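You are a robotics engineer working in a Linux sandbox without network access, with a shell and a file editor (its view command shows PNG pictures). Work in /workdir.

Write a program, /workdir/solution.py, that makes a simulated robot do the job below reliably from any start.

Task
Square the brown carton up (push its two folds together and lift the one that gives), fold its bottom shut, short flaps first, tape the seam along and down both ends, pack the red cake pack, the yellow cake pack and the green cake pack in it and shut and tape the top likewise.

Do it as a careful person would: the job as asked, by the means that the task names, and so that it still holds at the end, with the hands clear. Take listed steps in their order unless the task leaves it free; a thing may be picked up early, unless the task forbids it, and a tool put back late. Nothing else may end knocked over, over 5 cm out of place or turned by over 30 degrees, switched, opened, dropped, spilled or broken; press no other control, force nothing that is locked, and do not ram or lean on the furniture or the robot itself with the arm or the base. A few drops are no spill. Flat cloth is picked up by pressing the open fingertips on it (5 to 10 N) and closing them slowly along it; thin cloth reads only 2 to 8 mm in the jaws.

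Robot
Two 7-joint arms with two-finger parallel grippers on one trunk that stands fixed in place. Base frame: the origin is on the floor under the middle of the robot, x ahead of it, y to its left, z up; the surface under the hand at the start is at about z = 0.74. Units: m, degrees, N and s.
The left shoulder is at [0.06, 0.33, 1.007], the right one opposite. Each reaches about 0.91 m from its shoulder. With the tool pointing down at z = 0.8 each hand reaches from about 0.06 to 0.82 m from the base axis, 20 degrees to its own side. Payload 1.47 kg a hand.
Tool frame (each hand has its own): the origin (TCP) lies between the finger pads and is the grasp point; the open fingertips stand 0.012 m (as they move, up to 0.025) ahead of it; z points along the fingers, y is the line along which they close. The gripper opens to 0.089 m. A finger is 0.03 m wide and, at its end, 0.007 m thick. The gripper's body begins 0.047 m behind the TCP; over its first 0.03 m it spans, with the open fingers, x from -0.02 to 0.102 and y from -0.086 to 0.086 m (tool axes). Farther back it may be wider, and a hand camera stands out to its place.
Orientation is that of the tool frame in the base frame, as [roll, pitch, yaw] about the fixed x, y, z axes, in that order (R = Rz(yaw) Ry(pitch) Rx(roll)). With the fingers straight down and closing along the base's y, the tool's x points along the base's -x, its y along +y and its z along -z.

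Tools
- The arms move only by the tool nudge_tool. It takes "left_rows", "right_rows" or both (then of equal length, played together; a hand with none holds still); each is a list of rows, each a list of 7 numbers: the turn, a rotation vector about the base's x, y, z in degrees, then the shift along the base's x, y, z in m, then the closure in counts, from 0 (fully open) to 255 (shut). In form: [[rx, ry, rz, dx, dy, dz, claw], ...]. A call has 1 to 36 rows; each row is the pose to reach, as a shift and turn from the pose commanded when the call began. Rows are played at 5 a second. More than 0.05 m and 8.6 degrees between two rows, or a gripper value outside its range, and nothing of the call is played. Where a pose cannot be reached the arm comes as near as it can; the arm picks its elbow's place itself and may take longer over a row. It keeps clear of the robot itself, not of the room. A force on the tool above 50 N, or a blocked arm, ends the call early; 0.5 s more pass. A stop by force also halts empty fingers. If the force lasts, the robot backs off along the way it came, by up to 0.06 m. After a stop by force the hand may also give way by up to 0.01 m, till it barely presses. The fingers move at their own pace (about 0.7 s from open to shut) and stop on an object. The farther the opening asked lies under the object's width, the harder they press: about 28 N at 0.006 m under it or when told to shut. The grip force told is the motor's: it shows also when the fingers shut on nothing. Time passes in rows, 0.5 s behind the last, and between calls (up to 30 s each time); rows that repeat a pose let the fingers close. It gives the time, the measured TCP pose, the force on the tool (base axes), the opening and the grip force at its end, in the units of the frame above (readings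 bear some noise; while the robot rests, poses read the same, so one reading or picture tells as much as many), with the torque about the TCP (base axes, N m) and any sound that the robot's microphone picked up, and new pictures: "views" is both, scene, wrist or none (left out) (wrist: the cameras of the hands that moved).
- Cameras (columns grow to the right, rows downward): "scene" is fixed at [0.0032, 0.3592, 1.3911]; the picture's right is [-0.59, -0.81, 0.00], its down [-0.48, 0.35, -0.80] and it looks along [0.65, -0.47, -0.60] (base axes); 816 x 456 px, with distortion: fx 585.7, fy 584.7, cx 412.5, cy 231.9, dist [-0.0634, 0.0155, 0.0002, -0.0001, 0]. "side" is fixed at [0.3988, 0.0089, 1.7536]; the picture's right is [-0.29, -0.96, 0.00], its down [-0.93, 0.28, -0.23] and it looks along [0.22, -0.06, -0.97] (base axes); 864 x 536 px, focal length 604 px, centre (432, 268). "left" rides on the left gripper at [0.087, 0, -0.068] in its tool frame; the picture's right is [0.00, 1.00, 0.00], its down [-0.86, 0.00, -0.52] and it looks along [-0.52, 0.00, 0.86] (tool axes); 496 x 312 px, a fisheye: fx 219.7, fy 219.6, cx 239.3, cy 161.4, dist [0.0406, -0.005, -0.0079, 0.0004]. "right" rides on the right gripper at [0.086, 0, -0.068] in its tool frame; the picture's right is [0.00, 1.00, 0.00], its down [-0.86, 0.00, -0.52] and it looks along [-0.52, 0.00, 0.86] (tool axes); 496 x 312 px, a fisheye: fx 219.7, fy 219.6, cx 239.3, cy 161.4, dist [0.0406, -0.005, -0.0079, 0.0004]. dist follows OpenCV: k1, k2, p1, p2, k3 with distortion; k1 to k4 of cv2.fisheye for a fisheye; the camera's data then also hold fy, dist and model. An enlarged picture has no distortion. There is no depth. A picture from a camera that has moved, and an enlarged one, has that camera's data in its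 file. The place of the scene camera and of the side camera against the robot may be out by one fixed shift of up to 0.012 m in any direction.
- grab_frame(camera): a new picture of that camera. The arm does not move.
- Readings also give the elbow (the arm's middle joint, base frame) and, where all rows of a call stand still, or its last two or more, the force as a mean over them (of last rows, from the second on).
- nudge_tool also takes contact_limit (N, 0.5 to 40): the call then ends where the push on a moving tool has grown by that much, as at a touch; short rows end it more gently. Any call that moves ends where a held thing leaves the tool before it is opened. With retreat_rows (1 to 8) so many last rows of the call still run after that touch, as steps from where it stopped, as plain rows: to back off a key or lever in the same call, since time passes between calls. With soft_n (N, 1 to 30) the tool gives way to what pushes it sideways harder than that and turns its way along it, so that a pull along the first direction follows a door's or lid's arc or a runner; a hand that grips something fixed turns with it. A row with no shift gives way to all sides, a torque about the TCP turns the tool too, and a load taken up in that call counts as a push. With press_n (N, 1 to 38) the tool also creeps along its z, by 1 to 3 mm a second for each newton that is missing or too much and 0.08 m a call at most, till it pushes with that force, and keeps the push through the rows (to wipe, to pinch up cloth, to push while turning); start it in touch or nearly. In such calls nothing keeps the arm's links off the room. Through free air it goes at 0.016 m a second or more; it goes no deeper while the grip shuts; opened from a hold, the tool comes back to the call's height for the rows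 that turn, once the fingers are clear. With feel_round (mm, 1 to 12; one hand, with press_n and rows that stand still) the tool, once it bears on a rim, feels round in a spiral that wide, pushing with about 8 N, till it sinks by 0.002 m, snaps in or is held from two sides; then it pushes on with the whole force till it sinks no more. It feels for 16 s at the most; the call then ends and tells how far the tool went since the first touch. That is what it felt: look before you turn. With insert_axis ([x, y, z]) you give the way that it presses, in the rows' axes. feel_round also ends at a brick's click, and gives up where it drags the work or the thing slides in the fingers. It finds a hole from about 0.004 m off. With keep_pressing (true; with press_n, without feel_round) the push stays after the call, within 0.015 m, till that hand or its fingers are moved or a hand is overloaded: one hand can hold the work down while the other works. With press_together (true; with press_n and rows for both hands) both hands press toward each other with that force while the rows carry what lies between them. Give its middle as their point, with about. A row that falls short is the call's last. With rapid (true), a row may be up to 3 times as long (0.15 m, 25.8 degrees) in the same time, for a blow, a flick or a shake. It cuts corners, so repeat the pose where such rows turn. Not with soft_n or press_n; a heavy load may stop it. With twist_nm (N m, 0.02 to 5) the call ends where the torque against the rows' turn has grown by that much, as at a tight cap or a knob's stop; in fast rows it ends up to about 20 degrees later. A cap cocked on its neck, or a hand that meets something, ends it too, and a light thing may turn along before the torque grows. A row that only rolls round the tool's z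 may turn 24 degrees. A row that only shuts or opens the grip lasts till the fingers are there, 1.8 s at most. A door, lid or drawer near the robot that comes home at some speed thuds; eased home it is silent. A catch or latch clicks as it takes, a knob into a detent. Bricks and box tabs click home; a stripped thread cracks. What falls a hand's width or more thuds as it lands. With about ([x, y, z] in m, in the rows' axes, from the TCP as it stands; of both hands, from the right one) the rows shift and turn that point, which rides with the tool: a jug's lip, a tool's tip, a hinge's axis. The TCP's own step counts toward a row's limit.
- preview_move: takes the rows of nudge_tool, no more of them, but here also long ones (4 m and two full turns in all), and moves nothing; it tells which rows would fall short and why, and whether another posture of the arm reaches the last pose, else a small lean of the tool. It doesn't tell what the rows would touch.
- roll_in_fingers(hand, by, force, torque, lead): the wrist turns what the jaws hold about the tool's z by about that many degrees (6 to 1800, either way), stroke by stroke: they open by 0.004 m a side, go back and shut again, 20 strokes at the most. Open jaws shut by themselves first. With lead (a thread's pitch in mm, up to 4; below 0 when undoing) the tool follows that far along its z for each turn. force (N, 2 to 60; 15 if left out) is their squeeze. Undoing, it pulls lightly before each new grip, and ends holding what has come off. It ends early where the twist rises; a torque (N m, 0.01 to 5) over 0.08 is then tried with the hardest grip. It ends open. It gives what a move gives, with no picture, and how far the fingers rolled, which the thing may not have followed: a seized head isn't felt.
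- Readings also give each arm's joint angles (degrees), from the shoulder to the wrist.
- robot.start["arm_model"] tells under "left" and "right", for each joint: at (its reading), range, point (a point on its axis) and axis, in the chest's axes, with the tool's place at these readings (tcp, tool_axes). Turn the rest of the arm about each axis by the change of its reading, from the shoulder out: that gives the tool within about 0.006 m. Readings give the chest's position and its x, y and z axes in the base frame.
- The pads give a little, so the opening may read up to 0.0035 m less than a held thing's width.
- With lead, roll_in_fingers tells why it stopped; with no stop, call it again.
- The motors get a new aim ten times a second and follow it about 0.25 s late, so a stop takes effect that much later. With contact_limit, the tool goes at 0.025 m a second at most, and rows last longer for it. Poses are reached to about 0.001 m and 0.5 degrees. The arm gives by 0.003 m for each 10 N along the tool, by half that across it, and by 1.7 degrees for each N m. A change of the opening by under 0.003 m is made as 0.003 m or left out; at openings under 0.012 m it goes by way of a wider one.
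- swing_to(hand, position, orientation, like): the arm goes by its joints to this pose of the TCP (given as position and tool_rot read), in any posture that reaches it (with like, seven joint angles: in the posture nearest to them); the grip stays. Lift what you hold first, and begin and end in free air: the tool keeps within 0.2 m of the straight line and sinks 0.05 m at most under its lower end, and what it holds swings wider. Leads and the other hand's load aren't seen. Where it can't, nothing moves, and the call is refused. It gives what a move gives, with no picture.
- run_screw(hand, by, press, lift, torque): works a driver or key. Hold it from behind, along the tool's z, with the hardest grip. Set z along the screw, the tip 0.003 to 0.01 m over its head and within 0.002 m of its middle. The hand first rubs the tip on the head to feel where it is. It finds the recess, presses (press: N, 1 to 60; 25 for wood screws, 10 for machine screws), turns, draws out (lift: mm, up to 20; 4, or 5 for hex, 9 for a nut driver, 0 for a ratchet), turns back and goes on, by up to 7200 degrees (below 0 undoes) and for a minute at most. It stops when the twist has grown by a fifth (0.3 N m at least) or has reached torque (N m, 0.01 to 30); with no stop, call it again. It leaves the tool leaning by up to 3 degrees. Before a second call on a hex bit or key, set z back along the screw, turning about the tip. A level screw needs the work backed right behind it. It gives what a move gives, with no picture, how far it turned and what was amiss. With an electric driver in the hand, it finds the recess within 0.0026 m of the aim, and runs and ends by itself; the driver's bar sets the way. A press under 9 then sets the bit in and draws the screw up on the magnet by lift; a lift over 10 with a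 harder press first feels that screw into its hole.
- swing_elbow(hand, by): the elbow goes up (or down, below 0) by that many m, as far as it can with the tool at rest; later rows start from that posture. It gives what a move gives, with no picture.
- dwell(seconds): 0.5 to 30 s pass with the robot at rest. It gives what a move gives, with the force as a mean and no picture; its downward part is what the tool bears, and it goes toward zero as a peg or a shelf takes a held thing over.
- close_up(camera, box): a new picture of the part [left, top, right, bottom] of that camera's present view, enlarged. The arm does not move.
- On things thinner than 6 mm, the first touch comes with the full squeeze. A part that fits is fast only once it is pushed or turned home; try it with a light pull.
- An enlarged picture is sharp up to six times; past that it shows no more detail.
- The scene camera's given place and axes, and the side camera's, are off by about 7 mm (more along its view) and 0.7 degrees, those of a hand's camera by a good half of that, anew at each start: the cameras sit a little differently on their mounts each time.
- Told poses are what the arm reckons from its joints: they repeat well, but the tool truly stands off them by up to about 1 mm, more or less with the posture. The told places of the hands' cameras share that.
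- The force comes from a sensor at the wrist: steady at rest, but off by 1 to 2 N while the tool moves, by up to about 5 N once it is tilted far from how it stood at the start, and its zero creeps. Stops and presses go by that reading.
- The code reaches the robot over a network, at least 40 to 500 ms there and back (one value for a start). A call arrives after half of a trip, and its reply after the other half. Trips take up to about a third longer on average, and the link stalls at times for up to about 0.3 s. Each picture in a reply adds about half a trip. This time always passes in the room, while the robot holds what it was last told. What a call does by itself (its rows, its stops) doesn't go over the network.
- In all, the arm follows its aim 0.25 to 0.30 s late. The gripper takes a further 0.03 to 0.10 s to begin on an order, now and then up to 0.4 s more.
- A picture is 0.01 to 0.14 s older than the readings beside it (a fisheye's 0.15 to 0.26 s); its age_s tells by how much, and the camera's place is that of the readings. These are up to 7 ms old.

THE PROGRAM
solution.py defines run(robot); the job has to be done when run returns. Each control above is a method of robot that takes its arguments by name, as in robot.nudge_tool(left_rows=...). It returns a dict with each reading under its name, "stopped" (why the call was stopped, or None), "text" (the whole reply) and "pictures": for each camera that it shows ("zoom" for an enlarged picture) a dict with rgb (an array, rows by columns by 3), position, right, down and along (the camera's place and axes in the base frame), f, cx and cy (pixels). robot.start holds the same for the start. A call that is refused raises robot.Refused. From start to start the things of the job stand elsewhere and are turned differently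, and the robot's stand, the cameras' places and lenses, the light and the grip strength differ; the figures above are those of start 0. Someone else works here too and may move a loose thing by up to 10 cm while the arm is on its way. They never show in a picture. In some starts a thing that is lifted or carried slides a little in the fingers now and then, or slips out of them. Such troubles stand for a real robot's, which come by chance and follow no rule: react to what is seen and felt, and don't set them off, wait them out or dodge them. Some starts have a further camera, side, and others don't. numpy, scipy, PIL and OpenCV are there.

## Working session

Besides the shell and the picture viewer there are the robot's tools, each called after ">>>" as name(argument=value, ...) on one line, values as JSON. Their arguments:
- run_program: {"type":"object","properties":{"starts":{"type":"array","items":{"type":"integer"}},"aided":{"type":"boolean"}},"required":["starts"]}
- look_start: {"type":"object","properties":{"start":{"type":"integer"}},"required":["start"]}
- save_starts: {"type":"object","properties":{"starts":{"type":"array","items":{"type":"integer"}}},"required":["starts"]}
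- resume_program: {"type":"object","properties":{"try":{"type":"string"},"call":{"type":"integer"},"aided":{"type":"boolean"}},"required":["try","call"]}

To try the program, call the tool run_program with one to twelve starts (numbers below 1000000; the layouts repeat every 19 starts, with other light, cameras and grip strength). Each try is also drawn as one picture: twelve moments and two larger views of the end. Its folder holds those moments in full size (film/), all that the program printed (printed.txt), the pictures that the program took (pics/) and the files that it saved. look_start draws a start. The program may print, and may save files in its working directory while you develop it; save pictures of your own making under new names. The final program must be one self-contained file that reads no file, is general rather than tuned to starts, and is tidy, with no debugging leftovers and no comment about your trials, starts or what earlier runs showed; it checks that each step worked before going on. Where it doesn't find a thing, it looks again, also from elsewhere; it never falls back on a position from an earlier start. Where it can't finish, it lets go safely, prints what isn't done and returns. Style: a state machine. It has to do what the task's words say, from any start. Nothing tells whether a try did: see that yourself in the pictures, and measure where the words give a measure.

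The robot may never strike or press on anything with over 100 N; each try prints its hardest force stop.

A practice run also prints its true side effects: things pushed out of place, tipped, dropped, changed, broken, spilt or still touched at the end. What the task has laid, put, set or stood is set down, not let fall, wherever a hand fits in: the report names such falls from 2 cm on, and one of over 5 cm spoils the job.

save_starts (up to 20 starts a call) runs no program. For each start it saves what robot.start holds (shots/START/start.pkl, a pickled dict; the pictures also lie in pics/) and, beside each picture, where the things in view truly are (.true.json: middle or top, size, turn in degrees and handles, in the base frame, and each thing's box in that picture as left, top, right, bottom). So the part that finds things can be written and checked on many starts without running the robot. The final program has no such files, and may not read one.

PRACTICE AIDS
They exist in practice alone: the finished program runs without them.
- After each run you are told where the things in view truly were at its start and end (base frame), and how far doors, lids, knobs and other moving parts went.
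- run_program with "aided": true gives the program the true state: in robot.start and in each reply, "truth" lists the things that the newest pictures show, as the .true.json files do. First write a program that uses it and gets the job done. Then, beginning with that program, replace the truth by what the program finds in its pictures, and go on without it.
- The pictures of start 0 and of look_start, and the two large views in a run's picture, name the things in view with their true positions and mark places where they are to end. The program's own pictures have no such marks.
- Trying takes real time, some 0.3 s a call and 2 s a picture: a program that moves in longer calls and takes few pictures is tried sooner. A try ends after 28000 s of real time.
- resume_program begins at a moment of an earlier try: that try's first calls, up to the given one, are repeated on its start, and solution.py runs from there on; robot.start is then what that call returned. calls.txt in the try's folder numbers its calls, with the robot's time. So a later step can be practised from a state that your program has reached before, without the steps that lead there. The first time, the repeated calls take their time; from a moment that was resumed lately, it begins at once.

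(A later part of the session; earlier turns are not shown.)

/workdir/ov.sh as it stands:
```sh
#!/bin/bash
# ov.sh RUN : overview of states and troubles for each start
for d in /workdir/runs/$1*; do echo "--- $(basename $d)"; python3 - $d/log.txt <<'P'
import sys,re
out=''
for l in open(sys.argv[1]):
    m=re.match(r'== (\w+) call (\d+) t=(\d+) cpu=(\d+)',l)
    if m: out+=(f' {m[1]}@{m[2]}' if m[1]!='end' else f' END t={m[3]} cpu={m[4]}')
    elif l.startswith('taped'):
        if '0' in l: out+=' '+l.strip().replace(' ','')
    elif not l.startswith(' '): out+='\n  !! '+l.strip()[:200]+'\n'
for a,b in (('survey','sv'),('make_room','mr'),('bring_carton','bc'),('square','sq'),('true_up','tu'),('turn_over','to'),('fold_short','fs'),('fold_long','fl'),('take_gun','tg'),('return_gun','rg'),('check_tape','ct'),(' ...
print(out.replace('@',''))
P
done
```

>>> run_program(starts=[33,34,37,29,19,20,21,22,23,36], aided=true)

```text
start 33: the program ran to its end; ended at 1194 s after 1229 calls; force stops 0; side effects: order gun is still touched; picture: runs/056_start33/film.png
truly, at the start (base frame, m): brown carton middle [0.646, -0.049, 0.742], turned -98.0 degrees; red cake pack middle [0.542, 0.239, 0.759], turned -134.0 degrees; brown carton inside top [0.606, -0.043, 0.823], turned -98.0 degrees; yellow cake pack middle [0.683, 0.209, 0.759], turned -100.0 degrees; green cake pack middle [0.881, 0.217, 0.759], turned -105.0 degrees; brown carton back bottom flap middle [0.538, -0.195, 0.751], turned to 0.0 degrees (shut 90.0, open 0.0); brown carton front bottom flap middle [0.56, -0.037, 0.742], turned to 0.0 degrees (shut 90.0, open 0.0); brown carton left bottom flap middle [0.567, -0.012, 0.748], turned to 0.0 degrees (shut 90.0, open 0.0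); brown carton back wall middle [0.623, -0.207, 0.751], turned to 178.0 degrees (shut 90.0, open 0.0); brown carton left wall middle [0.649, -0.024, 0.748], turned to 2.0 degrees (shut 90.0, open 0.0); brown carton back top flap middle [0.709, -0.219, 0.751], turned to 0.0 degrees (shut 90.0, open 0.0); brown carton left top flap middle [0.731, -0.036, 0.748], turned to 0.0 degrees (shut 90.0, open 0.0); brown carton front top flap middle [0.731, -0.061, 0.742], turned to 0.0 degrees (shut 90.0, open 0.0)
truly, at the end (base frame, m): brown carton middle [0.501, -0.16, 0.866], turned -71.0 degrees; red cake pack middle [0.542, 0.239, 0.759], turned -134.0 degrees; brown carton inside top [0.578, -0.134, 0.906], turned -71.0 degrees; yellow cake pack middle [0.683, 0.209, 0.759], turned -100.0 degrees; green cake pack middle [0.881, 0.217, 0.759], turned -105.0 degrees; blue tape gun middle [0.657, -0.333, 1.133], turned -5.0 degrees; brown carton front bottom flap middle [0.531, -0.15, 0.937], turned to 53.0 degrees (shut 90.0, open 0.0); brown carton left bottom flap middle [0.557, -0.073, 0.909], turned to 88.2 degrees (shut 90.0, open 0.0); brown carton back bottom flap middle [0.626, -0.121, 0.937], turned to 52.9 degrees (shut 90.0, open 0.0); brown carton left wall middle [0.545, -0.034, 0.866], turned to 88.7 degrees (shut 90.0, open 0.0); brown carton right bottom flap middle [0.601, -0.198, 0.909], turned to 88.2 degrees (shut 90.0, open 0.0); brown carton back wall middle [0.657, -0.111, 0.866], turned to 91.3 degrees (shut 90.0, open 0.0); brown carton right wall middle [0.613, -0.237, 0.866], turned to 88.7 degrees (shut 90.0, open 0.0); brown carton left top flap middle [0.545, -0.034, 0.784], turned to -0.0 degrees (shut 90.0, open 0.0); brown carton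 front top flap middle [0.502, -0.16, 0.78], turned to 1.8 degrees (shut 90.0, open 0.0); brown carton back top flap middle [0.656, -0.112, 0.78], turned to 1.9 degrees (shut 90.0, open 0.0)
truly, parts that move: brown carton back bottom flap turns from 90 (shut) to 0 (open) degrees: 0 at the start, 0 to 90.3 on the way, 52.9 at the end; brown carton front bottom flap turns from 90 (shut) to 0 (open) degrees: 0 at the start, 0 to 90.3 on the way, 53 at the end; brown carton left bottom flap turns from 90 (shut) to 0 (open) degrees: 0 at the start, 0 to 121.6 on the way, 88.2 at the end; brown carton back wall turns from 90 (shut) to 0 (open) degrees: 178 at the start, 45 to 178 on the way, 91.3 at the end; brown carton left wall turns from 90 (shut) to 0 (open) degrees: 2 at the start, 2 to 135 on the way, 88.7 at the end; brown carton back top flap turns from 90 (shut) to 0 (open) degrees: 0 at the start, -0.1 to 3.3 on the way, 1.9 at the end; brown carton left top flap turns from 90 (shut) to 0 (open) degrees: 0 at the start, 0 to 0 on the way, -0 at the end; brown carton front top flap turns from 90 (shut) to 0 (open) degrees: 0 at the start, -0.3 to 12 on the way, 1.8 at the end

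start 34: the program ran to its end; ended at 1493 s after 776 calls; force stops 0; side effects: none; picture: runs/056_start34/film.png
truly, at the start (base frame, m): brown carton middle [0.52, -0.198, 0.742], turned -94.0 degrees; red cake pack middle [0.495, -0.014, 0.759], turned -176.0 degrees; brown carton inside top [0.481, -0.195, 0.823], turned -94.0 degrees; yellow cake pack middle [0.548, 0.11, 0.759], turned 83.0 degrees; green cake pack middle [0.773, 0.119, 0.759], turned -114.0 degrees; brown carton left bottom flap middle [0.44, -0.167, 0.748], turned to 0.0 degrees (shut 90.0, open 0.0); brown carton front bottom flap middle [0.434, -0.192, 0.742], turned to 0.0 degrees (shut 90.0, open 0.0); brown carton back bottom flap middle [0.422, -0.351, 0.751], turned to 0.0 degrees (shut 90.0, open 0.0); brown carton left wall middle [0.522, -0.173, 0.748], turned to 2.0 degrees (shut 90.0, open 0.0); brown carton right bottom flap middle [0.424, -0.377, 0.745], turned to -0.0 degrees (shut 90.0, open 0.0); brown carton back wall middle [0.508, -0.358, 0.751], turned to 178.0 degrees (shut 90.0, open 0.0); brown carton right wall middle [0.506, -0.383, 0.745], turned to 2.0 degrees (shut 90.0, open 0.0); brown carton left top flap middle [0.604, -0.179, 0.748], turned to 0.0 degrees (shut 90.0, open 0.0); brown carton front top flap middle [0.606, -0.205, 0.742], turned to 0.0 degrees (shut 90.0, open 0.0); brown carton back top flap middle [0.594, -0.364, 0.751], turned to 0.0 degrees (shut 90.0, open 0.0); brown carton right top flap middle [0.589, -0.389, 0.745], turned to -0.0 degrees (shut 90.0, open 0.0)
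truly, at the end (base frame, m): brown carton middle [0.556, -0.112, 0.787], turned -73.0 degrees; red cake pack middle [0.501, -0.211, 0.766], turned -162.0 degrees; brown carton inside top [0.478, -0.135, 0.748], turned -73.0 degrees; yellow cake pack middle [0.457, -0.063, 0.766], turned 18.0 degrees; green cake pack middle [0.479, -0.136, 0.766], turned -163.0 degrees; brown carton right top flap middle [0.497, -0.201, 0.829], turned to 90.0 degrees (shut 90.0, open 0.0); brown carton left top flap middle [0.461, -0.073, 0.829], turned to 90.0 degrees (shut 90.0, open 0.0); brown carton right wall middle [0.509, -0.24, 0.787], turned to 88.3 degrees (shut 90.0, open 0.0); brown carton left wall middle [0.448, -0.035, 0.787], turned to 88.3 degrees (shut 90.0, open 0.0); brown carton front top flap middle [0.517, -0.123, 0.833], turned to 90.3 degrees (shut 90.0, open 0.0); brown carton back top flap middle [0.44, -0.151, 0.833], turned to 90.2 degrees (shut 90.0, open 0.0); brown carton left bottom flap middle [0.461, -0.073, 0.745], turned to 89.7 degrees (shut 90.0, open 0.0); brown carton back wall middle [0.401, -0.163, 0.787], turned to 91.7 degrees (shut 90.0, open 0.0); brown carton front bottom flap middle [0.517, -0.123, 0.742], turned to 90.0 degrees (shut 90.0, open 0.0); brown carton back bottom flap middle [0.44, -0.151, 0.742], turned to 90.0 degrees (shut 90.0, open 0.0); blue tape gun middle [0.659, -0.563, 0.769], turned -1.0 degrees
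truly, parts that move: brown carton left bottom flap turns from 90 (shut) to 0 (open) degrees: 0 at the start, 0 to 122.4 on the way, 89.7 at the end; brown carton front bottom flap turns from 90 (shut) to 0 (open) degrees: 0 at the start, 0 to 90.3 on the way, 90 at the end; brown carton back bottom flap turns from 90 (shut) to 0 (open) degrees: 0 at the start, 0 to 90.3 on the way, 90 at the end; brown carton left wall turns from 90 (shut) to 0 (open) degrees: 2 at the start, 2 to 135 on the way, 88.3 at the end; brown carton right bottom flap turns from 90 (shut) to 0 (open) degrees: -0 at the start, -0 to 122.5 on the way, 89.7 at the end; brown carton back wall turns from 90 (shut) to 0 (open) degrees: 178 at the start, 45 to 178 on the way, 91.7 at the end; brown carton right wall turns from 90 (shut) to 0 (open) degrees: 2 at the start, 2 to 135 on the way, 88.3 at the end; brown carton left top flap turns from 90 (shut) to 0 (open) degrees: 0 at the start, 0 to 114.6 on the way, 90 at the end

start 37: the program ran to its end; ended at 856 s after 482 calls; force stops 0; side effects: none; picture: runs/056_start37/film.png
truly, at the start (base frame, m): brown carton middle [0.613, -0.194, 0.742], turned -73.0 degrees; red cake pack middle [0.548, 0.057, 0.759], turned 66.0 degrees; brown carton inside top [0.575, -0.206, 0.823], turned -73.0 degrees; yellow cake pack middle [0.725, 0.021, 0.759], turned 19.0 degrees; green cake pack middle [0.701, 0.201, 0.759], turned -115.0 degrees; brown carton left bottom flap middle [0.527, -0.195, 0.748], turned to 0.0 degrees (shut 90.0, open 0.0); brown carton front bottom flap middle [0.53, -0.22, 0.742], turned to 0.0 degrees (shut 90.0, open 0.0); brown carton back bottom flap middle [0.578, -0.372, 0.751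], turned to 0.0 degrees (shut 90.0, open 0.0); brown carton left wall middle [0.605, -0.17, 0.748], turned to 2.0 degrees (shut 90.0, open 0.0); brown carton right bottom flap middle [0.589, -0.395, 0.745], turned to -0.0 degrees (shut 90.0, open 0.0); brown carton back wall middle [0.66, -0.347, 0.751], turned to 178.0 degrees (shut 90.0, open 0.0); brown carton left top flap middle [0.684, -0.146, 0.748], turned to 0.0 degrees (shut 90.0, open 0.0); brown carton front top flap middle [0.695, -0.168, 0.742], turned to 0.0 degrees (shut 90.0, open 0.0); brown carton back top flap middle [0.743, -0.321, 0.751], turned to 0.0 degrees (shut 90.0, open 0.0); blue tape gun middle [0.677, -0.544, 0.769], turned 1.0 degrees
truly, at the end (base frame, m): brown carton middle [0.651, -0.139, 0.787], turned -67.0 degrees; red cake pack middle [0.542, 0.065, 0.759], turned 61.0 degrees; brown carton inside top [0.576, -0.17, 0.748], turned -67.0 degrees; yellow cake pack middle [0.754, 0.03, 0.759], turned 19.0 degrees; green cake pack middle [0.701, 0.201, 0.759], turned -115.0 degrees; brown carton right top flap middle [0.617, -0.27, 0.87], turned to -0.0 degrees (shut 90.0, open 0.0); brown carton back top flap middle [0.487, -0.211, 0.871], turned to -23.0 degrees (shut 90.0, open 0.0); brown carton front top flap middle [0.666, -0.133, 0.871], turned to -22.6 degrees (shut 90.0, open 0.0); brown carton left top flap middle [0.535, -0.073, 0.87], turned to -0.0 degrees (shut 90.0, open 0.0); brown carton right wall middle [0.617, -0.271, 0.787], turned to 88.9 degrees (shut 90.0, open 0.0); brown carton back wall middle [0.501, -0.205, 0.787], turned to 91.1 degrees (shut 90.0, open 0.0); brown carton right bottom flap middle [0.601, -0.233, 0.746], turned to 89.9 degrees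 (shut 90.0, open 0.0); brown carton left wall middle [0.535, -0.073, 0.787], turned to 88.9 degrees (shut 90.0, open 0.0); brown carton back bottom flap middle [0.539, -0.189, 0.742], turned to 90.2 degrees (shut 90.0, open 0.0); brown carton front bottom flap middle [0.614, -0.155, 0.742], turned to 90.2 degrees (shut 90.0, open 0.0); brown carton left bottom flap middle [0.551, -0.111, 0.746], turned to 89.9 degrees (shut 90.0, open 0.0)
truly, parts that move: brown carton left bottom flap turns from 90 (shut) to 0 (open) degrees: 0 at the start, 0 to 123.3 on the way, 89.9 at the end; brown carton front bottom flap turns from 90 (shut) to 0 (open) degrees: 0 at the start, 0 to 90.3 on the way, 90.2 at the end; brown carton back bottom flap turns from 90 (shut) to 0 (open) degrees: 0 at the start, 0 to 90.3 on the way, 90.2 at the end; brown carton left wall turns from 90 (shut) to 0 (open) degrees: 2 at the start, 2 to 135 on the way, 88.9 at the end; brown carton right bottom flap turns from 90 (shut) to 0 (open) degrees: -0 at the start, -0.1 to 119.1 on the way, 89.9 at the end; brown carton back wall turns from 90 (shut) to 0 (open) degrees: 178 at the start, 45 to 178 on the way, 91.1 at the end; brown carton left top flap turns from 90 (shut) to 0 (open) degrees: 0 at the start, 0 to 0 on the way, -0 at the end; brown carton front top flap turns from 90 (shut) to 0 (open) degrees: 0 at the start, -45.6 to 2.8 on the way, -22.6 at the end

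start 29: the program ran to its end; ended at 1278 s after 767 calls; force stops 0; side effects: none; picture: runs/056_start29/film.png
truly, at the start (base frame, m): brown carton middle [0.495, -0.132, 0.742], turned -22.0 degrees; red cake pack middle [0.407, 0.19, 0.759], turned 179.0 degrees; brown carton inside top [0.48, -0.169, 0.823], turned -22.0 degrees; yellow cake pack middle [0.399, 0.062, 0.759], turned -86.0 degrees; green cake pack middle [0.648, 0.099, 0.759], turned 130.0 degrees; brown carton left bottom flap middle [0.441, -0.199, 0.748], turned to 0.0 degrees (shut 90.0, open 0.0); brown carton left wall middle [0.472, -0.123, 0.748], turned to 2.0 degrees (shut 90.0, open 0.0); brown carton front bottom flap middle [0.463, -0.212, 0.742], turned to 0.0 degrees (shut 90.0, open 0.0); brown carton left top flap middle [0.503, -0.047, 0.748], turned to 0.0 degrees (shut 90.0, open 0.0); brown carton front top flap middle [0.528, -0.052, 0.742], turned to 0.0 degrees (shut 90.0, open 0.0); brown carton back bottom flap middle [0.611, -0.273, 0.751], turned to 0.0 degrees (shut 90.0, open 0.0); brown carton back wall middle [0.643, -0.193, 0.751], turned to 178.0 degrees (shut 90.0, open 0.0); brown carton right bottom flap middle [0.635, -0.279, 0.745], turned to -0.0 degrees (shut 90.0, open 0.0); brown carton back top flap middle [0.676, -0.113, 0.751], turned to 0.0 degrees (shut 90.0, open 0.0); brown carton right top flap middle [0.698, -0.126, 0.745], turned to -0.0 degrees (shut 90.0, open 0.0); blue tape gun middle [0.59, -0.49, 0.769], turned 10.0 degrees
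truly, at the end (base frame, m): brown carton middle [0.589, -0.096, 0.787], turned -69.0 degrees; red cake pack middle [0.543, -0.198, 0.766], turned 22.0 degrees; brown carton inside top [0.513, -0.126, 0.748], turned -69.0 degrees; yellow cake pack middle [0.485, -0.055, 0.766], turned -158.0 degrees; green cake pack middle [0.514, -0.126, 0.766], turned -159.0 degrees; brown carton right top flap middle [0.536, -0.189, 0.829], turned to 90.0 degrees (shut 90.0, open 0.0); brown carton left top flap middle [0.49, -0.065, 0.829], turned to 90.0 degrees (shut 90.0, open 0.0); brown carton right wall middle [0.552, -0.227, 0.787], turned to 89.0 degrees (shut 90.0, open 0.0); brown carton left wall middle [0.474, -0.027, 0.787], turned to 89.0 degrees (shut 90.0, open 0.0); brown carton front top flap middle [0.551, -0.111, 0.833], turned to 90.3 degrees (shut 90.0, open 0.0); brown carton back top flap middle [0.475, -0.143, 0.833], turned to 90.3 degrees (shut 90.0, open 0.0); brown carton left bottom flap middle [0.49, -0.065, 0.745], turned to 89.7 degrees (shut 90.0, open 0.0); brown carton back wall middle [0.437, -0.158, 0.787], turned to 91.0 degrees (shut 90.0, open 0.0); blue tape gun middle [0.588, -0.492, 0.769], turned 9.0 degrees; brown carton front bottom flap middle [0.551, -0.111, 0.742], turned to 90.0 degrees (shut 90.0, open 0.0); brown carton back bottom flap middle [0.475, -0.143, 0.742], turned to 90.0 degrees (shut 90.0, open 0.0)
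truly, parts that move: brown carton left bottom flap turns from 90 (shut) to 0 (open) degrees: 0 at the start, 0 to 123.6 on the way, 89.7 at the end; brown carton left wall turns from 90 (shut) to 0 (open) degrees: 2 at the start, 2 to 135 on the way, 89 at the end; brown carton front bottom flap turns from 90 (shut) to 0 (open) degrees: 0 at the start, 0 to 90.3 on the way, 90 at the end; brown carton left top flap turns from 90 (shut) to 0 (open) degrees: 0 at the start, 0 to 116.1 on the way, 90 at the end; brown carton front top flap turns from 90 (shut) to 0 (open) degrees: 0 at the start, -41.3 to 90.3 on the way, 90.3 at the end; brown carton back bottom flap turns from 90 (shut) to 0 (open) degrees: 0 at the start, 0 to 90.3 on the way, 90 at the end; brown carton back wall turns from 90 (shut) to 0 (open) degrees: 178 at the start, 45 to 178 on the way, 91 at the end; brown carton right bottom flap turns from 90 (shut) to 0 (open) degrees: -0 at the start, -0 to 122.2 on the way, 89.7 at the end

start 19: the program ran to its end; ended at 1241 s after 720 calls; force stops 0; side effects: none; picture: runs/056_start19/film.png
truly, at the start (base frame, m): brown carton middle [0.583, -0.168, 0.742], turned -117.0 degrees; red cake pack middle [0.583, 0.136, 0.759], turned -107.0 degrees; brown carton inside top [0.547, -0.15, 0.823], turned -117.0 degrees; yellow cake pack middle [0.624, 0.28, 0.759], turned -2.0 degrees; green cake pack middle [0.728, 0.133, 0.759], turned 178.0 degrees; brown carton back bottom flap middle [0.433, -0.271, 0.751], turned to 0.0 degrees (shut 90.0, open 0.0); brown carton front bottom flap middle [0.506, -0.128, 0.742], turned to 0.0 degrees (shut 90.0, open 0.0); brown carton left bottom flap middle [0.521, -0.108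, 0.748], turned to 0.0 degrees (shut 90.0, open 0.0); brown carton right bottom flap middle [0.425, -0.295, 0.745], turned to -0.0 degrees (shut 90.0, open 0.0); brown carton back wall middle [0.51, -0.31, 0.751], turned to 178.0 degrees (shut 90.0, open 0.0); brown carton left wall middle [0.594, -0.145, 0.748], turned to 2.0 degrees (shut 90.0, open 0.0); brown carton right wall middle [0.498, -0.333, 0.745], turned to 2.0 degrees (shut 90.0, open 0.0); brown carton back top flap middle [0.587, -0.349, 0.751], turned to 0.0 degrees (shut 90.0, open 0.0); brown carton left top flap middle [0.668, -0.183, 0.748], turned to 0.0 degrees (shut 90.0, open 0.0); brown carton front top flap middle [0.66, -0.207, 0.742], turned to 0.0 degrees (shut 90.0, open 0.0); brown carton right top flap middle [0.572, -0.37, 0.745], turned to -0.0 degrees (shut 90.0, open 0.0)
truly, at the end (base frame, m): brown carton middle [0.602, -0.11, 0.787], turned -72.0 degrees; red cake pack middle [0.551, -0.209, 0.766], turned -160.0 degrees; brown carton inside top [0.524, -0.135, 0.748], turned -72.0 degrees; yellow cake pack middle [0.5, -0.064, 0.766], turned 20.0 degrees; green cake pack middle [0.525, -0.135, 0.766], turned -162.0 degrees; brown carton right top flap middle [0.545, -0.2, 0.829], turned to 90.0 degrees (shut 90.0, open 0.0); brown carton left top flap middle [0.505, -0.074, 0.829], turned to 90.0 degrees (shut 90.0, open 0.0); brown carton right wall middle [0.558, -0.238, 0.787], turned to 88.6 degrees (shut 90.0, open 0.0); brown carton left wall middle [0.491, -0.035, 0.787], turned to 88.6 degrees (shut 90.0, open 0.0); brown carton front top flap middle [0.563, -0.122, 0.833], turned to 90.3 degrees (shut 90.0, open 0.0); brown carton back top flap middle [0.486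, -0.151, 0.833], turned to 90.3 degrees (shut 90.0, open 0.0); brown carton left bottom flap middle [0.505, -0.074, 0.745], turned to 89.7 degrees (shut 90.0, open 0.0); brown carton back wall middle [0.448, -0.164, 0.787], turned to 91.4 degrees (shut 90.0, open 0.0); brown carton front bottom flap middle [0.563, -0.122, 0.742], turned to 90.0 degrees (shut 90.0, open 0.0); brown carton back bottom flap middle [0.486, -0.151, 0.742], turned to 90.0 degrees (shut 90.0, open 0.0); blue tape gun middle [0.687, -0.49, 0.769], turned 0.0 degrees
truly, parts that move: brown carton back bottom flap turns from 90 (shut) to 0 (open) degrees: 0 at the start, 0 to 90.3 on the way, 90 at the end; brown carton front bottom flap turns from 90 (shut) to 0 (open) degrees: 0 at the start, 0 to 90.3 on the way, 90 at the end; brown carton left bottom flap turns from 90 (shut) to 0 (open) degrees: 0 at the start, 0 to 123 on the way, 89.7 at the end; brown carton right bottom flap turns from 90 (shut) to 0 (open) degrees: -0 at the start, -0 to 121.4 on the way, 89.7 at the end; brown carton back wall turns from 90 (shut) to 0 (open) degrees: 178 at the start, 45 to 178 on the way, 91.4 at the end; brown carton left wall turns from 90 (shut) to 0 (open) degrees: 2 at the start, 2 to 135 on the way, 88.6 at the end; brown carton right wall turns from 90 (shut) to 0 (open) degrees: 2 at the start, 2 to 135 on the way, 88.6 at the end; brown carton back top flap turns from 90 (shut) to 0 (open) degrees: 0 at the start, -53.9 to 90.3 on the way, 90.3 at the end

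start 20: the program ran to its end; ended at 1343 s after 733 calls; force stops 0; side effects: none; picture: runs/056_start20/film.png
truly, at the start (base frame, m): red cake pack middle [0.536, 0.259, 0.759], turned -130.0 degrees; brown carton inside top [0.492, -0.083, 0.823], turned -103.0 degrees; yellow cake pack middle [0.485, 0.116, 0.759], turned -160.0 degrees; green cake pack middle [0.713, 0.077, 0.759], turned -153.0 degrees; brown carton back bottom flap middle [0.41, -0.228, 0.751], turned to 0.0 degrees (shut 90.0, open 0.0); brown carton front bottom flap middle [0.446, -0.072, 0.742], turned to 0.0 degrees (shut 90.0, open 0.0); brown carton left bottom flap middle [0.456, -0.049, 0.748], turned to 0.0 degrees (shut 90.0, open 0.0); brown carton back wall middle [0.494, -0.248, 0.751], turned to 178.0 degrees (shut 90.0, open 0.0); brown carton right bottom flap middle [0.408, -0.253, 0.745], turned to -0.0 degrees (shut 90.0, open 0.0); brown carton left wall middle [0.536, -0.068, 0.748], turned to 2.0 degrees (shut 90.0, open 0.0); brown carton right wall middle [0.488, -0.272, 0.745], turned to 2.0 degrees (shut 90.0, open 0.0); brown carton back top flap middle [0.578, -0.267, 0.751], turned to 0.0 degrees (shut 90.0, open 0.0); brown carton left top flap middle [0.616, -0.087, 0.748], turned to 0.0 degrees (shut 90.0, open 0.0); brown carton front top flap middle [0.614, -0.112, 0.742], turned to 0.0 degrees (shut 90.0, open 0.0); brown carton right top flap middle [0.568, -0.291, 0.745], turned to -0.0 degrees (shut 90.0, open 0.0)
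truly, at the end (base frame, m): brown carton middle [0.586, -0.108, 0.787], turned -74.0 degrees; red cake pack middle [0.532, -0.207, 0.766], turned -161.0 degrees; brown carton inside top [0.508, -0.131, 0.748], turned -74.0 degrees; yellow cake pack middle [0.485, -0.06, 0.766], turned -161.0 degrees; green cake pack middle [0.509, -0.135, 0.766], turned -164.0 degrees; brown carton left top flap middle [0.491, -0.07, 0.829], turned to 90.0 degrees (shut 90.0, open 0.0); brown carton right top flap middle [0.526, -0.198, 0.829], turned to 90.0 degrees (shut 90.0, open 0.0); brown carton right wall middle [0.538, -0.236, 0.787], turned to 87.7 degrees (shut 90.0, open 0.0); brown carton left wall middle [0.479, -0.031, 0.787], turned to 87.7 degrees (shut 90.0, open 0.0); brown carton front top flap middle [0.547, -0.119, 0.833], turned to 90.3 degrees (shut 90.0, open 0.0); brown carton back top flap middle [0.47, -0.148, 0.833], turned to 90.3 degrees (shut 90.0, open 0.0); brown carton left bottom flap middle [0.491, -0.07, 0.745], turned to 89.7 degrees (shut 90.0, open 0.0); brown carton back wall middle [0.431, -0.16, 0.787], turned to 92.3 degrees (shut 90.0, open 0.0); brown carton front bottom flap middle [0.547, -0.119, 0.742], turned to 90.0 degrees (shut 90.0, open 0.0); brown carton back bottom flap middle [0.47, -0.148, 0.742], turned to 90.0 degrees (shut 90.0, open 0.0); blue tape gun middle [0.634, -0.572, 0.769], turned 21.0 degrees
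truly, parts that move: brown carton back bottom flap turns from 90 (shut) to 0 (open) degrees: 0 at the start, 0 to 90.3 on the way, 90 at the end; brown carton front bottom flap turns from 90 (shut) to 0 (open) degrees: 0 at the start, 0 to 90.3 on the way, 90 at the end; brown carton left bottom flap turns from 90 (shut) to 0 (open) degrees: 0 at the start, 0 to 122 on the way, 89.7 at the end; brown carton back wall turns from 90 (shut) to 0 (open) degrees: 178 at the start, 45 to 178 on the way, 92.3 at the end; brown carton right bottom flap turns from 90 (shut) to 0 (open) degrees: -0 at the start, -0 to 121 on the way, 89.7 at the end; brown carton left wall turns from 90 (shut) to 0 (open) degrees: 2 at the start, 2 to 135 on the way, 87.7 at the end; brown carton right wall turns from 90 (shut) to 0 (open) degrees: 2 at the start, 2 to 135 on the way, 87.7 at the end; brown carton back top flap turns from 90 (shut) to 0 (open) degrees: 0 at the start, -48 to 90.3 on the way, 90.3 at the end

start 21: the program ran to its end; ended at 1487 s after 848 calls; force stops 0; side effects: none; picture: runs/056_start21/film.png
truly, at the start (base frame, m): brown carton middle [0.546, -0.002, 0.742], turned -95.0 degrees; red cake pack middle [0.411, 0.177, 0.759], turned -67.0 degrees; brown carton inside top [0.507, 0.001, 0.823], turned -95.0 degrees; yellow cake pack middle [0.543, 0.265, 0.759], turned -52.0 degrees; green cake pack middle [0.768, 0.278, 0.759], turned -2.0 degrees; brown carton back bottom flap middle [0.447, -0.154, 0.751], turned to 0.0 degrees (shut 90.0, open 0.0); brown carton back wall middle [0.533, -0.162, 0.751], turned to 178.0 degrees (shut 90.0, open 0.0); brown carton front bottom flap middle [0.46, 0.005, 0.742], turned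 to 0.0 degrees (shut 90.0, open 0.0); brown carton left bottom flap middle [0.466, 0.03, 0.748], turned to 0.0 degrees (shut 90.0, open 0.0); brown carton left wall middle [0.548, 0.023, 0.748], turned to 2.0 degrees (shut 90.0, open 0.0); brown carton back top flap middle [0.619, -0.169, 0.751], turned to 0.0 degrees (shut 90.0, open 0.0); brown carton front top flap middle [0.632, -0.01, 0.742], turned to 0.0 degrees (shut 90.0, open 0.0); brown carton left top flap middle [0.63, 0.016, 0.748], turned to 0.0 degrees (shut 90.0, open 0.0); leaflet middle [0.829, -0.02, 0.873], turned -109.0 degrees; blue tape gun middle [0.598, -0.46, 0.769], turned -17.0 degrees
truly, at the end (base frame, m): brown carton middle [0.536, -0.124, 0.787], turned -74.0 degrees; red cake pack middle [0.482, -0.223, 0.766], turned -162.0 degrees; brown carton inside top [0.457, -0.147, 0.748], turned -74.0 degrees; yellow cake pack middle [0.438, -0.076, 0.766], turned -162.0 degrees; green cake pack middle [0.459, -0.15, 0.766], turned 16.0 degrees; brown carton left top flap middle [0.441, -0.086, 0.829], turned to 90.0 degrees (shut 90.0, open 0.0); brown carton right top flap middle [0.475, -0.214, 0.829], turned to 90.0 degrees (shut 90.0, open 0.0); brown carton left wall middle [0.428, -0.047, 0.787], turned to 87.6 degrees (shut 90.0, open 0.0); brown carton back top flap middle [0.419, -0.164, 0.833], turned to 90.3 degrees (shut 90.0, open 0.0); brown carton front top flap middle [0.497, -0.136, 0.833], turned to 90.3 degrees (shut 90.0, open 0.0); brown carton right wall middle [0.487, -0.253, 0.787], turned to 87.6 degrees (shut 90.0, open 0.0); brown carton back wall middle [0.38, -0.176, 0.787], turned to 92.4 degrees (shut 90.0, open 0.0); brown carton left bottom flap middle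 [0.441, -0.086, 0.745], turned to 89.7 degrees (shut 90.0, open 0.0); brown carton front bottom flap middle [0.497, -0.136, 0.742], turned to 90.0 degrees (shut 90.0, open 0.0); brown carton back bottom flap middle [0.419, -0.164, 0.742], turned to 90.0 degrees (shut 90.0, open 0.0); blue tape gun middle [0.602, -0.461, 0.769], turned -18.0 degrees
truly, parts that move: brown carton back bottom flap turns from 90 (shut) to 0 (open) degrees: 0 at the start, 0 to 90.3 on the way, 90 at the end; brown carton back wall turns from 90 (shut) to 0 (open) degrees: 178 at the start, 45 to 178 on the way, 92.4 at the end; brown carton front bottom flap turns from 90 (shut) to 0 (open) degrees: 0 at the start, 0 to 90.3 on the way, 90 at the end; brown carton left bottom flap turns from 90 (shut) to 0 (open) degrees: 0 at the start, 0 to 115.7 on the way, 89.7 at the end; brown carton left wall turns from 90 (shut) to 0 (open) degrees: 2 at the start, 2 to 135 on the way, 87.6 at the end; brown carton back top flap turns from 90 (shut) to 0 (open) degrees: 0 at the start, -43.8 to 90.3 on the way, 90.3 at the end; brown carton front top flap turns from 90 (shut) to 0 (open) degrees: 0 at the start, -53.3 to 90.3 on the way, 90.3 at the end; brown carton left top flap turns from 90 (shut) to 0 (open) degrees: 0 at the start, 0 to 114.9 on the way, 90 at the end

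start 22: the program ran to its end; ended at 1361 s after 860 calls; force stops 0; side effects: none; picture: runs/056_start22/film.png
truly, at the start (base frame, m): red cake pack middle [0.702, -0.104, 0.759], turned -126.0 degrees; brown carton inside top [0.439, -0.167, 0.823], turned -103.0 degrees; yellow cake pack middle [0.441, 0.086, 0.759], turned -161.0 degrees; green cake pack middle [0.712, 0.081, 0.759], turned -76.0 degrees; brown carton back top flap middle [0.525, -0.351, 0.751], turned to 0.0 degrees (shut 90.0, open 0.0); brown carton back wall middle [0.441, -0.331, 0.751], turned to 178.0 degrees (shut 90.0, open 0.0); brown carton right top flap middle [0.515, -0.375, 0.745], turned to -0.0 degrees (shut 90.0, open 0.0); brown carton right wall middle [0.435, -0.356, 0.745], turned to 2.0 degrees (shut 90.0, open 0.0); brown carton back bottom flap middle [0.357, -0.311, 0.751], turned to 0.0 degrees (shut 90.0, open 0.0); brown carton right bottom flap middle [0.355, -0.337, 0.745], turned to -0.0 degrees (shut 90.0, open 0.0); brown carton front top flap middle [0.562, -0.196, 0.742], turned to 0.0 degrees (shut 90.0, open 0.0); brown carton left top flap middle [0.564, -0.17, 0.748], turned to 0.0 degrees (shut 90.0, open 0.0); brown carton left wall middle [0.483, -0.151, 0.748], turned to 2.0 degrees (shut 90.0, open 0.0); brown carton front bottom flap middle [0.394, -0.156, 0.742], turned to 0.0 degrees (shut 90.0, open 0.0); brown carton left bottom flap middle [0.403, -0.132, 0.748], turned to 0.0 degrees (shut 90.0, open 0.0); blue tape gun middle [0.65, -0.582, 0.769], turned 0.0 degrees
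truly, at the end (base frame, m): brown carton middle [0.596, -0.097, 0.787], turned -69.0 degrees; red cake pack middle [0.537, 0.215, 0.759], turned 150.0 degrees; brown carton inside top [0.519, -0.125, 0.748], turned -69.0 degrees; yellow cake pack middle [0.441, 0.086, 0.759], turned -161.0 degrees; green cake pack middle [0.71, 0.133, 0.759], turned -83.0 degrees; brown carton right top flap middle [0.558, -0.227, 0.87], turned to 0.0 degrees (shut 90.0, open 0.0); brown carton back top flap middle [0.426, -0.164, 0.869], turned to -27.5 degrees (shut 90.0, open 0.0); brown carton front top flap middle [0.61, -0.091, 0.871], turned to -21.6 degrees (shut 90.0, open 0.0); brown carton left top flap middle [0.482, -0.027, 0.87], turned to -0.0 degrees (shut 90.0, open 0.0); brown carton right wall middle [0.557, -0.227, 0.787], turned to 88.6 degrees (shut 90.0, open 0.0); brown carton back wall middle [0.444, -0.158, 0.787], turned to 91.4 degrees (shut 90.0, open 0.0); brown carton right bottom flap middle [0.542, -0.189, 0.746], turned to 89.9 degrees (shut 90.0, open 0.0); brown carton left wall middle [0.482, -0.027, 0.787], turned to 88.6 degrees (shut 90.0, open 0.0); brown carton back bottom flap middle [0.482, -0.143, 0.742], turned to 90.2 degrees (shut 90.0, open 0.0); brown carton front bottom flap middle [0.558, -0.111, 0.742], turned to 90.2 degrees (shut 90.0, open 0.0); brown carton left bottom flap middle [0.497, -0.065, 0.746], turned to 89.9 degrees (shut 90.0, open 0.0)
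truly, parts that move: brown carton back top flap turns from 90 (shut) to 0 (open) degrees: 0 at the start, -53.4 to 3.8 on the way, -27.5 at the end; brown carton back wall turns from 90 (shut) to 0 (open) degrees: 178 at the start, 45 to 178 on the way, 91.4 at the end; brown carton right top flap turns from 90 (shut) to 0 (open) degrees: -0 at the start, -0 to -0 on the way, 0 at the end; brown carton right wall turns from 90 (shut) to 0 (open) degrees: 2 at the start, 2 to 135 on the way, 88.6 at the end; brown carton back bottom flap turns from 90 (shut) to 0 (open) degrees: 0 at the start, 0 to 90.3 on the way, 90.2 at the end; brown carton right bottom flap turns from 90 (shut) to 0 (open) degrees: -0 at the start, -0 to 120.8 on the way, 89.9 at the end; brown carton front top flap turns from 90 (shut) to 0 (open) degrees: 0 at the start, -43.5 to 9.8 on the way, -21.6 at the end; brown carton left top flap turns from 90 (shut) to 0 (open) degrees: 0 at the start, 0 to 0 on the way, -0 at the end

start 23: the program ran to its end; ended at 1305 s after 714 calls; force stops 0; side effects: none; picture: runs/056_start23/film.png
truly, at the start (base frame, m): brown carton middle [0.571, -0.102, 0.742], turned -77.0 degrees; red cake pack middle [0.478, 0.113, 0.759], turned 86.0 degrees; brown carton inside top [0.533, -0.111, 0.823], turned -77.0 degrees; yellow cake pack middle [0.572, 0.182, 0.759], turned -105.0 degrees; green cake pack middle [0.756, 0.142, 0.759], turned -121.0 degrees; brown carton left bottom flap middle [0.485, -0.096, 0.748], turned to 0.0 degrees (shut 90.0, open 0.0); brown carton front bottom flap middle [0.487, -0.122, 0.742], turned to 0.0 degrees (shut 90.0, open 0.0); brown carton left wall middle [0.565, -0.078, 0.748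], turned to 2.0 degrees (shut 90.0, open 0.0); brown carton back bottom flap middle [0.523, -0.277, 0.751], turned to 0.0 degrees (shut 90.0, open 0.0); brown carton right bottom flap middle [0.533, -0.301, 0.745], turned to -0.0 degrees (shut 90.0, open 0.0); brown carton back wall middle [0.607, -0.258, 0.751], turned to 178.0 degrees (shut 90.0, open 0.0); brown carton left top flap middle [0.646, -0.059, 0.748], turned to 0.0 degrees (shut 90.0, open 0.0); brown carton front top flap middle [0.655, -0.083, 0.742], turned to 0.0 degrees (shut 90.0, open 0.0); brown carton right wall middle [0.613, -0.283, 0.745], turned to 2.0 degrees (shut 90.0, open 0.0); brown carton back top flap middle [0.691, -0.238, 0.751], turned to 0.0 degrees (shut 90.0, open 0.0); brown carton right top flap middle [0.693, -0.264, 0.745], turned to -0.0 degrees (shut 90.0, open 0.0)
truly, at the end (base frame, m): brown carton middle [0.621, -0.097, 0.787], turned -68.0 degrees; red cake pack middle [0.58, -0.198, 0.766], turned 23.0 degrees; brown carton inside top [0.545, -0.128, 0.748], turned -68.0 degrees; yellow cake pack middle [0.517, -0.057, 0.766], turned -157.0 degrees; green cake pack middle [0.546, -0.129, 0.766], turned -157.0 degrees; brown carton left top flap middle [0.52, -0.067, 0.829], turned to 90.0 degrees (shut 90.0, open 0.0); brown carton right top flap middle [0.57, -0.19, 0.829], turned to 90.0 degrees (shut 90.0, open 0.0); brown carton left wall middle [0.505, -0.03, 0.787], turned to 89.6 degrees (shut 90.0, open 0.0); brown carton front top flap middle [0.583, -0.113, 0.833], turned to 90.3 degrees (shut 90.0, open 0.0); brown carton back top flap middle [0.508, -0.145, 0.833], turned to 90.3 degrees (shut 90.0, open 0.0); brown carton right wall middle [0.586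, -0.227, 0.787], turned to 89.6 degrees (shut 90.0, open 0.0); brown carton left bottom flap middle [0.52, -0.067, 0.745], turned to 89.7 degrees (shut 90.0, open 0.0); brown carton back wall middle [0.47, -0.16, 0.787], turned to 90.4 degrees (shut 90.0, open 0.0); brown carton front bottom flap middle [0.583, -0.113, 0.742], turned to 90.0 degrees (shut 90.0, open 0.0); brown carton back bottom flap middle [0.508, -0.145, 0.742], turned to 90.0 degrees (shut 90.0, open 0.0); blue tape gun middle [0.748, -0.497, 0.769], turned 18.0 degrees
truly, parts that move: brown carton left bottom flap turns from 90 (shut) to 0 (open) degrees: 0 at the start, 0 to 124.4 on the way, 89.7 at the end; brown carton front bottom flap turns from 90 (shut) to 0 (open) degrees: 0 at the start, 0 to 90.3 on the way, 90 at the end; brown carton left wall turns from 90 (shut) to 0 (open) degrees: 2 at the start, 2 to 134.2 on the way, 89.6 at the end; brown carton back bottom flap turns from 90 (shut) to 0 (open) degrees: 0 at the start, 0 to 90.3 on the way, 90 at the end; brown carton right bottom flap turns from 90 (shut) to 0 (open) degrees: -0 at the start, -0.1 to 119.6 on the way, 89.7 at the end; brown carton back wall turns from 90 (shut) to 0 (open) degrees: 178 at the start, 45.8 to 178 on the way, 90.4 at the end; brown carton left top flap turns from 90 (shut) to 0 (open) degrees: 0 at the start, 0 to 114.7 on the way, 90 at the end; brown carton front top flap turns from 90 (shut) to 0 (open) degrees: 0 at the start, -44.9 to 90.3 on the way, 90.3 at the end

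start 36: the program ran to its end; ended at 1343 s after 710 calls; force stops 0; side effects: none; picture: runs/056_start36/film.png
truly, at the start (base frame, m): brown carton middle [0.381, -0.052, 0.742], turned -71.0 degrees; red cake pack middle [0.34, 0.148, 0.759], turned -81.0 degrees; brown carton inside top [0.344, -0.065, 0.823], turned -71.0 degrees; yellow cake pack middle [0.519, 0.142, 0.759], turned 78.0 degrees; green cake pack middle [0.642, 0.214, 0.759], turned -120.0 degrees; brown carton back wall middle [0.434, -0.203, 0.751], turned to 178.0 degrees (shut 90.0, open 0.0); brown carton back top flap middle [0.515, -0.175, 0.751], turned to 0.0 degrees (shut 90.0, open 0.0); brown carton right wall middle [0.442, -0.227, 0.745], turned to 2.0 degrees (shut 90.0, open 0.0); brown carton right top flap middle [0.52, -0.2, 0.745], turned to -0.0 degrees (shut 90.0, open 0.0); brown carton back bottom flap middle [0.352, -0.231, 0.751], turned to 0.0 degrees (shut 90.0, open 0.0); brown carton right bottom flap middle [0.364, -0.254, 0.745], turned to -0.0 degrees (shut 90.0, open 0.0); brown carton left wall middle [0.373, -0.028, 0.748], turned to 2.0 degrees (shut 90.0, open 0.0); brown carton front top flap middle [0.463, -0.024, 0.742], turned to 0.0 degrees (shut 90.0, open 0.0); brown carton left top flap middle [0.451, -0.001, 0.748], turned to 0.0 degrees (shut 90.0, open 0.0); brown carton front bottom flap middle [0.3, -0.08, 0.742], turned to 0.0 degrees (shut 90.0, open 0.0); brown carton left bottom flap middle [0.295, -0.055, 0.748], turned to 0.0 degrees (shut 90.0, open 0.0)
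truly, at the end (base frame, m): brown carton middle [0.594, -0.096, 0.787], turned -68.0 degrees; red cake pack middle [0.549, -0.198, 0.766], turned -157.0 degrees; brown carton inside top [0.519, -0.127, 0.748], turned -68.0 degrees; yellow cake pack middle [0.49, -0.056, 0.766], turned 23.0 degrees; green cake pack middle [0.52, -0.127, 0.766], turned -158.0 degrees; brown carton left top flap middle [0.494, -0.066, 0.829], turned to 90.0 degrees (shut 90.0, open 0.0); brown carton right top flap middle [0.544, -0.189, 0.829], turned to 90.0 degrees (shut 90.0, open 0.0); brown carton back top flap middle [0.481, -0.144, 0.833], turned to 90.2 degrees (shut 90.0, open 0.0); brown carton front top flap middle [0.557, -0.111, 0.833], turned to 90.3 degrees (shut 90.0, open 0.0); brown carton left wall middle [0.478, -0.029, 0.787], turned to 89.3 degrees (shut 90.0, open 0.0); brown carton right wall middle [0.559, -0.226, 0.787], turned to 89.3 degrees (shut 90.0, open 0.0); brown carton back wall middle [0.443, -0.159, 0.787], turned to 90.7 degrees (shut 90.0, open 0.0); brown carton left bottom flap middle [0.494, -0.066, 0.745], turned to 89.7 degrees (shut 90.0, open 0.0); blue tape gun middle [0.527, -0.444, 0.769], turned 20.0 degrees; brown carton front bottom flap middle [0.557, -0.111, 0.742], turned to 90.0 degrees (shut 90.0, open 0.0); brown carton back bottom flap middle [0.481, -0.144, 0.742], turned to 90.0 degrees (shut 90.0, open 0.0)
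truly, parts that move: brown carton back wall turns from 90 (shut) to 0 (open) degrees: 178 at the start, 45 to 178 on the way, 90.7 at the end; brown carton back top flap turns from 90 (shut) to 0 (open) degrees: 0 at the start, -53.6 to 90.3 on the way, 90.2 at the end; brown carton right wall turns from 90 (shut) to 0 (open) degrees: 2 at the start, 2 to 135 on the way, 89.3 at the end; brown carton right top flap turns from 90 (shut) to 0 (open) degrees: -0 at the start, -0 to 114.8 on the way, 90 at the end; brown carton back bottom flap turns from 90 (shut) to 0 (open) degrees: 0 at the start, 0 to 90.3 on the way, 90 at the end; brown carton right bottom flap turns from 90 (shut) to 0 (open) degrees: -0 at the start, -0 to 121.5 on the way, 89.7 at the end; brown carton left wall turns from 90 (shut) to 0 (open) degrees: 2 at the start, 2 to 135 on the way, 89.3 at the end; brown carton front top flap turns from 90 (shut) to 0 (open) degrees: 0 at the start, -38.5 to 90.3 on the way, 90.3 at the end
```

```bash
cd /workdir; ./ov.sh 056 | cut -c1-420; grep -c "out of reach" runs/056*/log.txt
```

```text
--- 056_start19
 sv0 mr30 bc30 bc49 bc66 sq66 tu96 tu118 to124 fs142 fl165 tg201 tape225 rg284 ct301 to313 to345 sf365 sf389 cp396 pack401 cp430 pp437 cp451 pack460 cp488 pp495 cp512 pack523 cp548 fs555 fl573 tg608 tape630 rg694 ct707
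  !! The carton is packed, and taped at both ends.
 END t=1240 cpu=173
--- 056_start20
 sv0 mr30 bc30 sq30 tu57 tu80 to86 fs104 fl126 tg162 tape187 rg247 ct265 to278 to311 sf332 sf357 cp365 pack372 cp401 pp407 cp421 pack430 cp456 pp462 cp478 pack489
  !! pack: the green pack has left the jaws
 recover501 find_pack502 ts515 sf521 cp524 pack529 cp553 fs560 fl579 tg614 tape639 rg704 ct719
  !! The carton is packed, and taped at both ends.
 END t=1342 cpu=172
--- 056_start21
 sv0 mr31 bc31 bc50 sq50 tu80 tu100 to106 fs125 fl146 tg186 tape209 rg273
  !! return_gun: stopped (right hand): the held thing left the tool; the commanded pose is now the measured one
 recover281 find_gun282 fetch_gun294 find_gun312 ts325 ct332 taped[111111111111111100] tg337 tape357 rg415 ct429 to440 to473 sf493 sf519 cp527 pack534 cp564 pp570 cp583 pack592 cp616 pp623 cp638 pack648 cp674 fs680 fl698 tg733 tape758 rg817 ct835
  !! The carton is packed, and taped at both ends.
 END t=1486 cpu=199
--- 056_start22
 sv0 mr29 mr47 bc47 sq47 tu75 tu97 to103 fs120 fl142 tg176 tape198 rg257 ct274 to287 to317 sf338 sf363 cp372 pack381 pack410 pack434 pack452 pack478 pack507 pack532 pack553 pack572 pack591 pack609 pack626 pack642 pack658 pack674 pack697 pack713 pack729 pack748 pack764 pack780 pack796 pack812 pack828 pack844
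  !! Not done: packing the red pack, packing the yellow pack, packing the green pack, shutting and taping its top
 END t=1361 cpu=289
--- 056_start23
 sv0 mr30 bc30 bc49 sq49 tu82 to90 fs110 fl132 tg173 tape198 rg259 ct275 to288 to315 sf338 sf359 cp367 pack372 pack392 cp416 pp423 cp437 pack447 cp473 pp480 cp496 pack507 cp531 fs538 fl558 tg593 tape620 rg685 ct700
  !! The carton is packed, and taped at both ends.
 END t=1304 cpu=162
--- 056_start29
 sv0 mr30 mr46 bc46 bc64 bc81 bc96 sq96 tu128 tu149 to155 fs177 fl201 tg237 tape262 rg321 ct336 to348 to374 sf395 sf416 cp423 pack428 pack449 cp480 pp486 cp499 pack507 cp531 pp538 cp555 pack566 cp596 fs602 fl620 tg654 tape678 rg742 ct755
  !! The carton is packed, and taped at both ends.
 END t=1278 cpu=191
--- 056_start33
 sv0 mr29 bc29 bc50 bc66 sq66 tu97 tu121 to127 fs146 fl168 tg210 tape234
  !! tape: the carton has moved
 recover248

  !! RecursionError: maximum recursion depth exceeded

  !! 
 END t=1194 cpu=74
--- 056_start34
 sv0 mr30 mr48 mr64 mr84 bc84
  !! bring_carton: the carton has moved
 recover87 ts87 mr95 bc95 bc112 sq112 tu137 tu159 to165 fs186 fl210 tg245 tape268 rg326 ct342 to354 to385 sf404 sf427 cp434 pack439 cp468 pp474 cp487 pack496 cp519 pp525 cp542 pack555 pack575 cp599 fs605 fl622 tg656 tape678 rg744 ct762
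  !! The carton is packed, and taped at both ends.
 END t=1492 cpu=187
--- 056_start36
 sv0 mr29 bc29 bc48 sq48 tu77 tu97 to103 fs121 fl143 tg180 tape205 rg271 ct287 to300 to327 sf349 sf372 cp380 pack385 cp410 pp416 cp433 pack443 cp467 pp474 cp490 pack502 cp525 fs532 fl550 tg586 tape610 rg671 ct687
  !! check_tape: the carton is not seen shut
 recover700 ts700 ct705
  !! The carton is packed, and taped at both ends.
 END t=1342 cpu=167
--- 056_start37
 sv0 mr30 mr51 bc51 bc69 bc84 sq84 tu111 tu134 to140 fs158 fl180 tg223 tape246 rg306 ct325 to339 to368 sf390 sf412 cp419 pack424
  !! pack: the left arm has no clear way for the next move
 recover428 ts428 sf433 cp436 pack442
  !! pack: the left arm has no clear way for the next move
 recover446 ts446 sf451 cp454 pack460
  !! pack: the left arm has no clear way for the next move
 recover464 ts464 sf469 cp472 pack478
  !! pack: the left arm has no clear way for the next move

  !! Not done: packing the red pack, packing the yellow pack, packing the green pack, shutting and taping its top
 END t=856 cpu=183
runs/056_start19/log.txt:0
runs/056_start20/log.txt:0
runs/056_start21/log.txt:0
runs/056_start22/log.txt:0
runs/056_start23/log.txt:0
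runs/056_start29/log.txt:0
runs/056_start33/log.txt:979
runs/056_start34/log.txt:0
runs/056_start36/log.txt:0
runs/056_start37/log.txt:0
```

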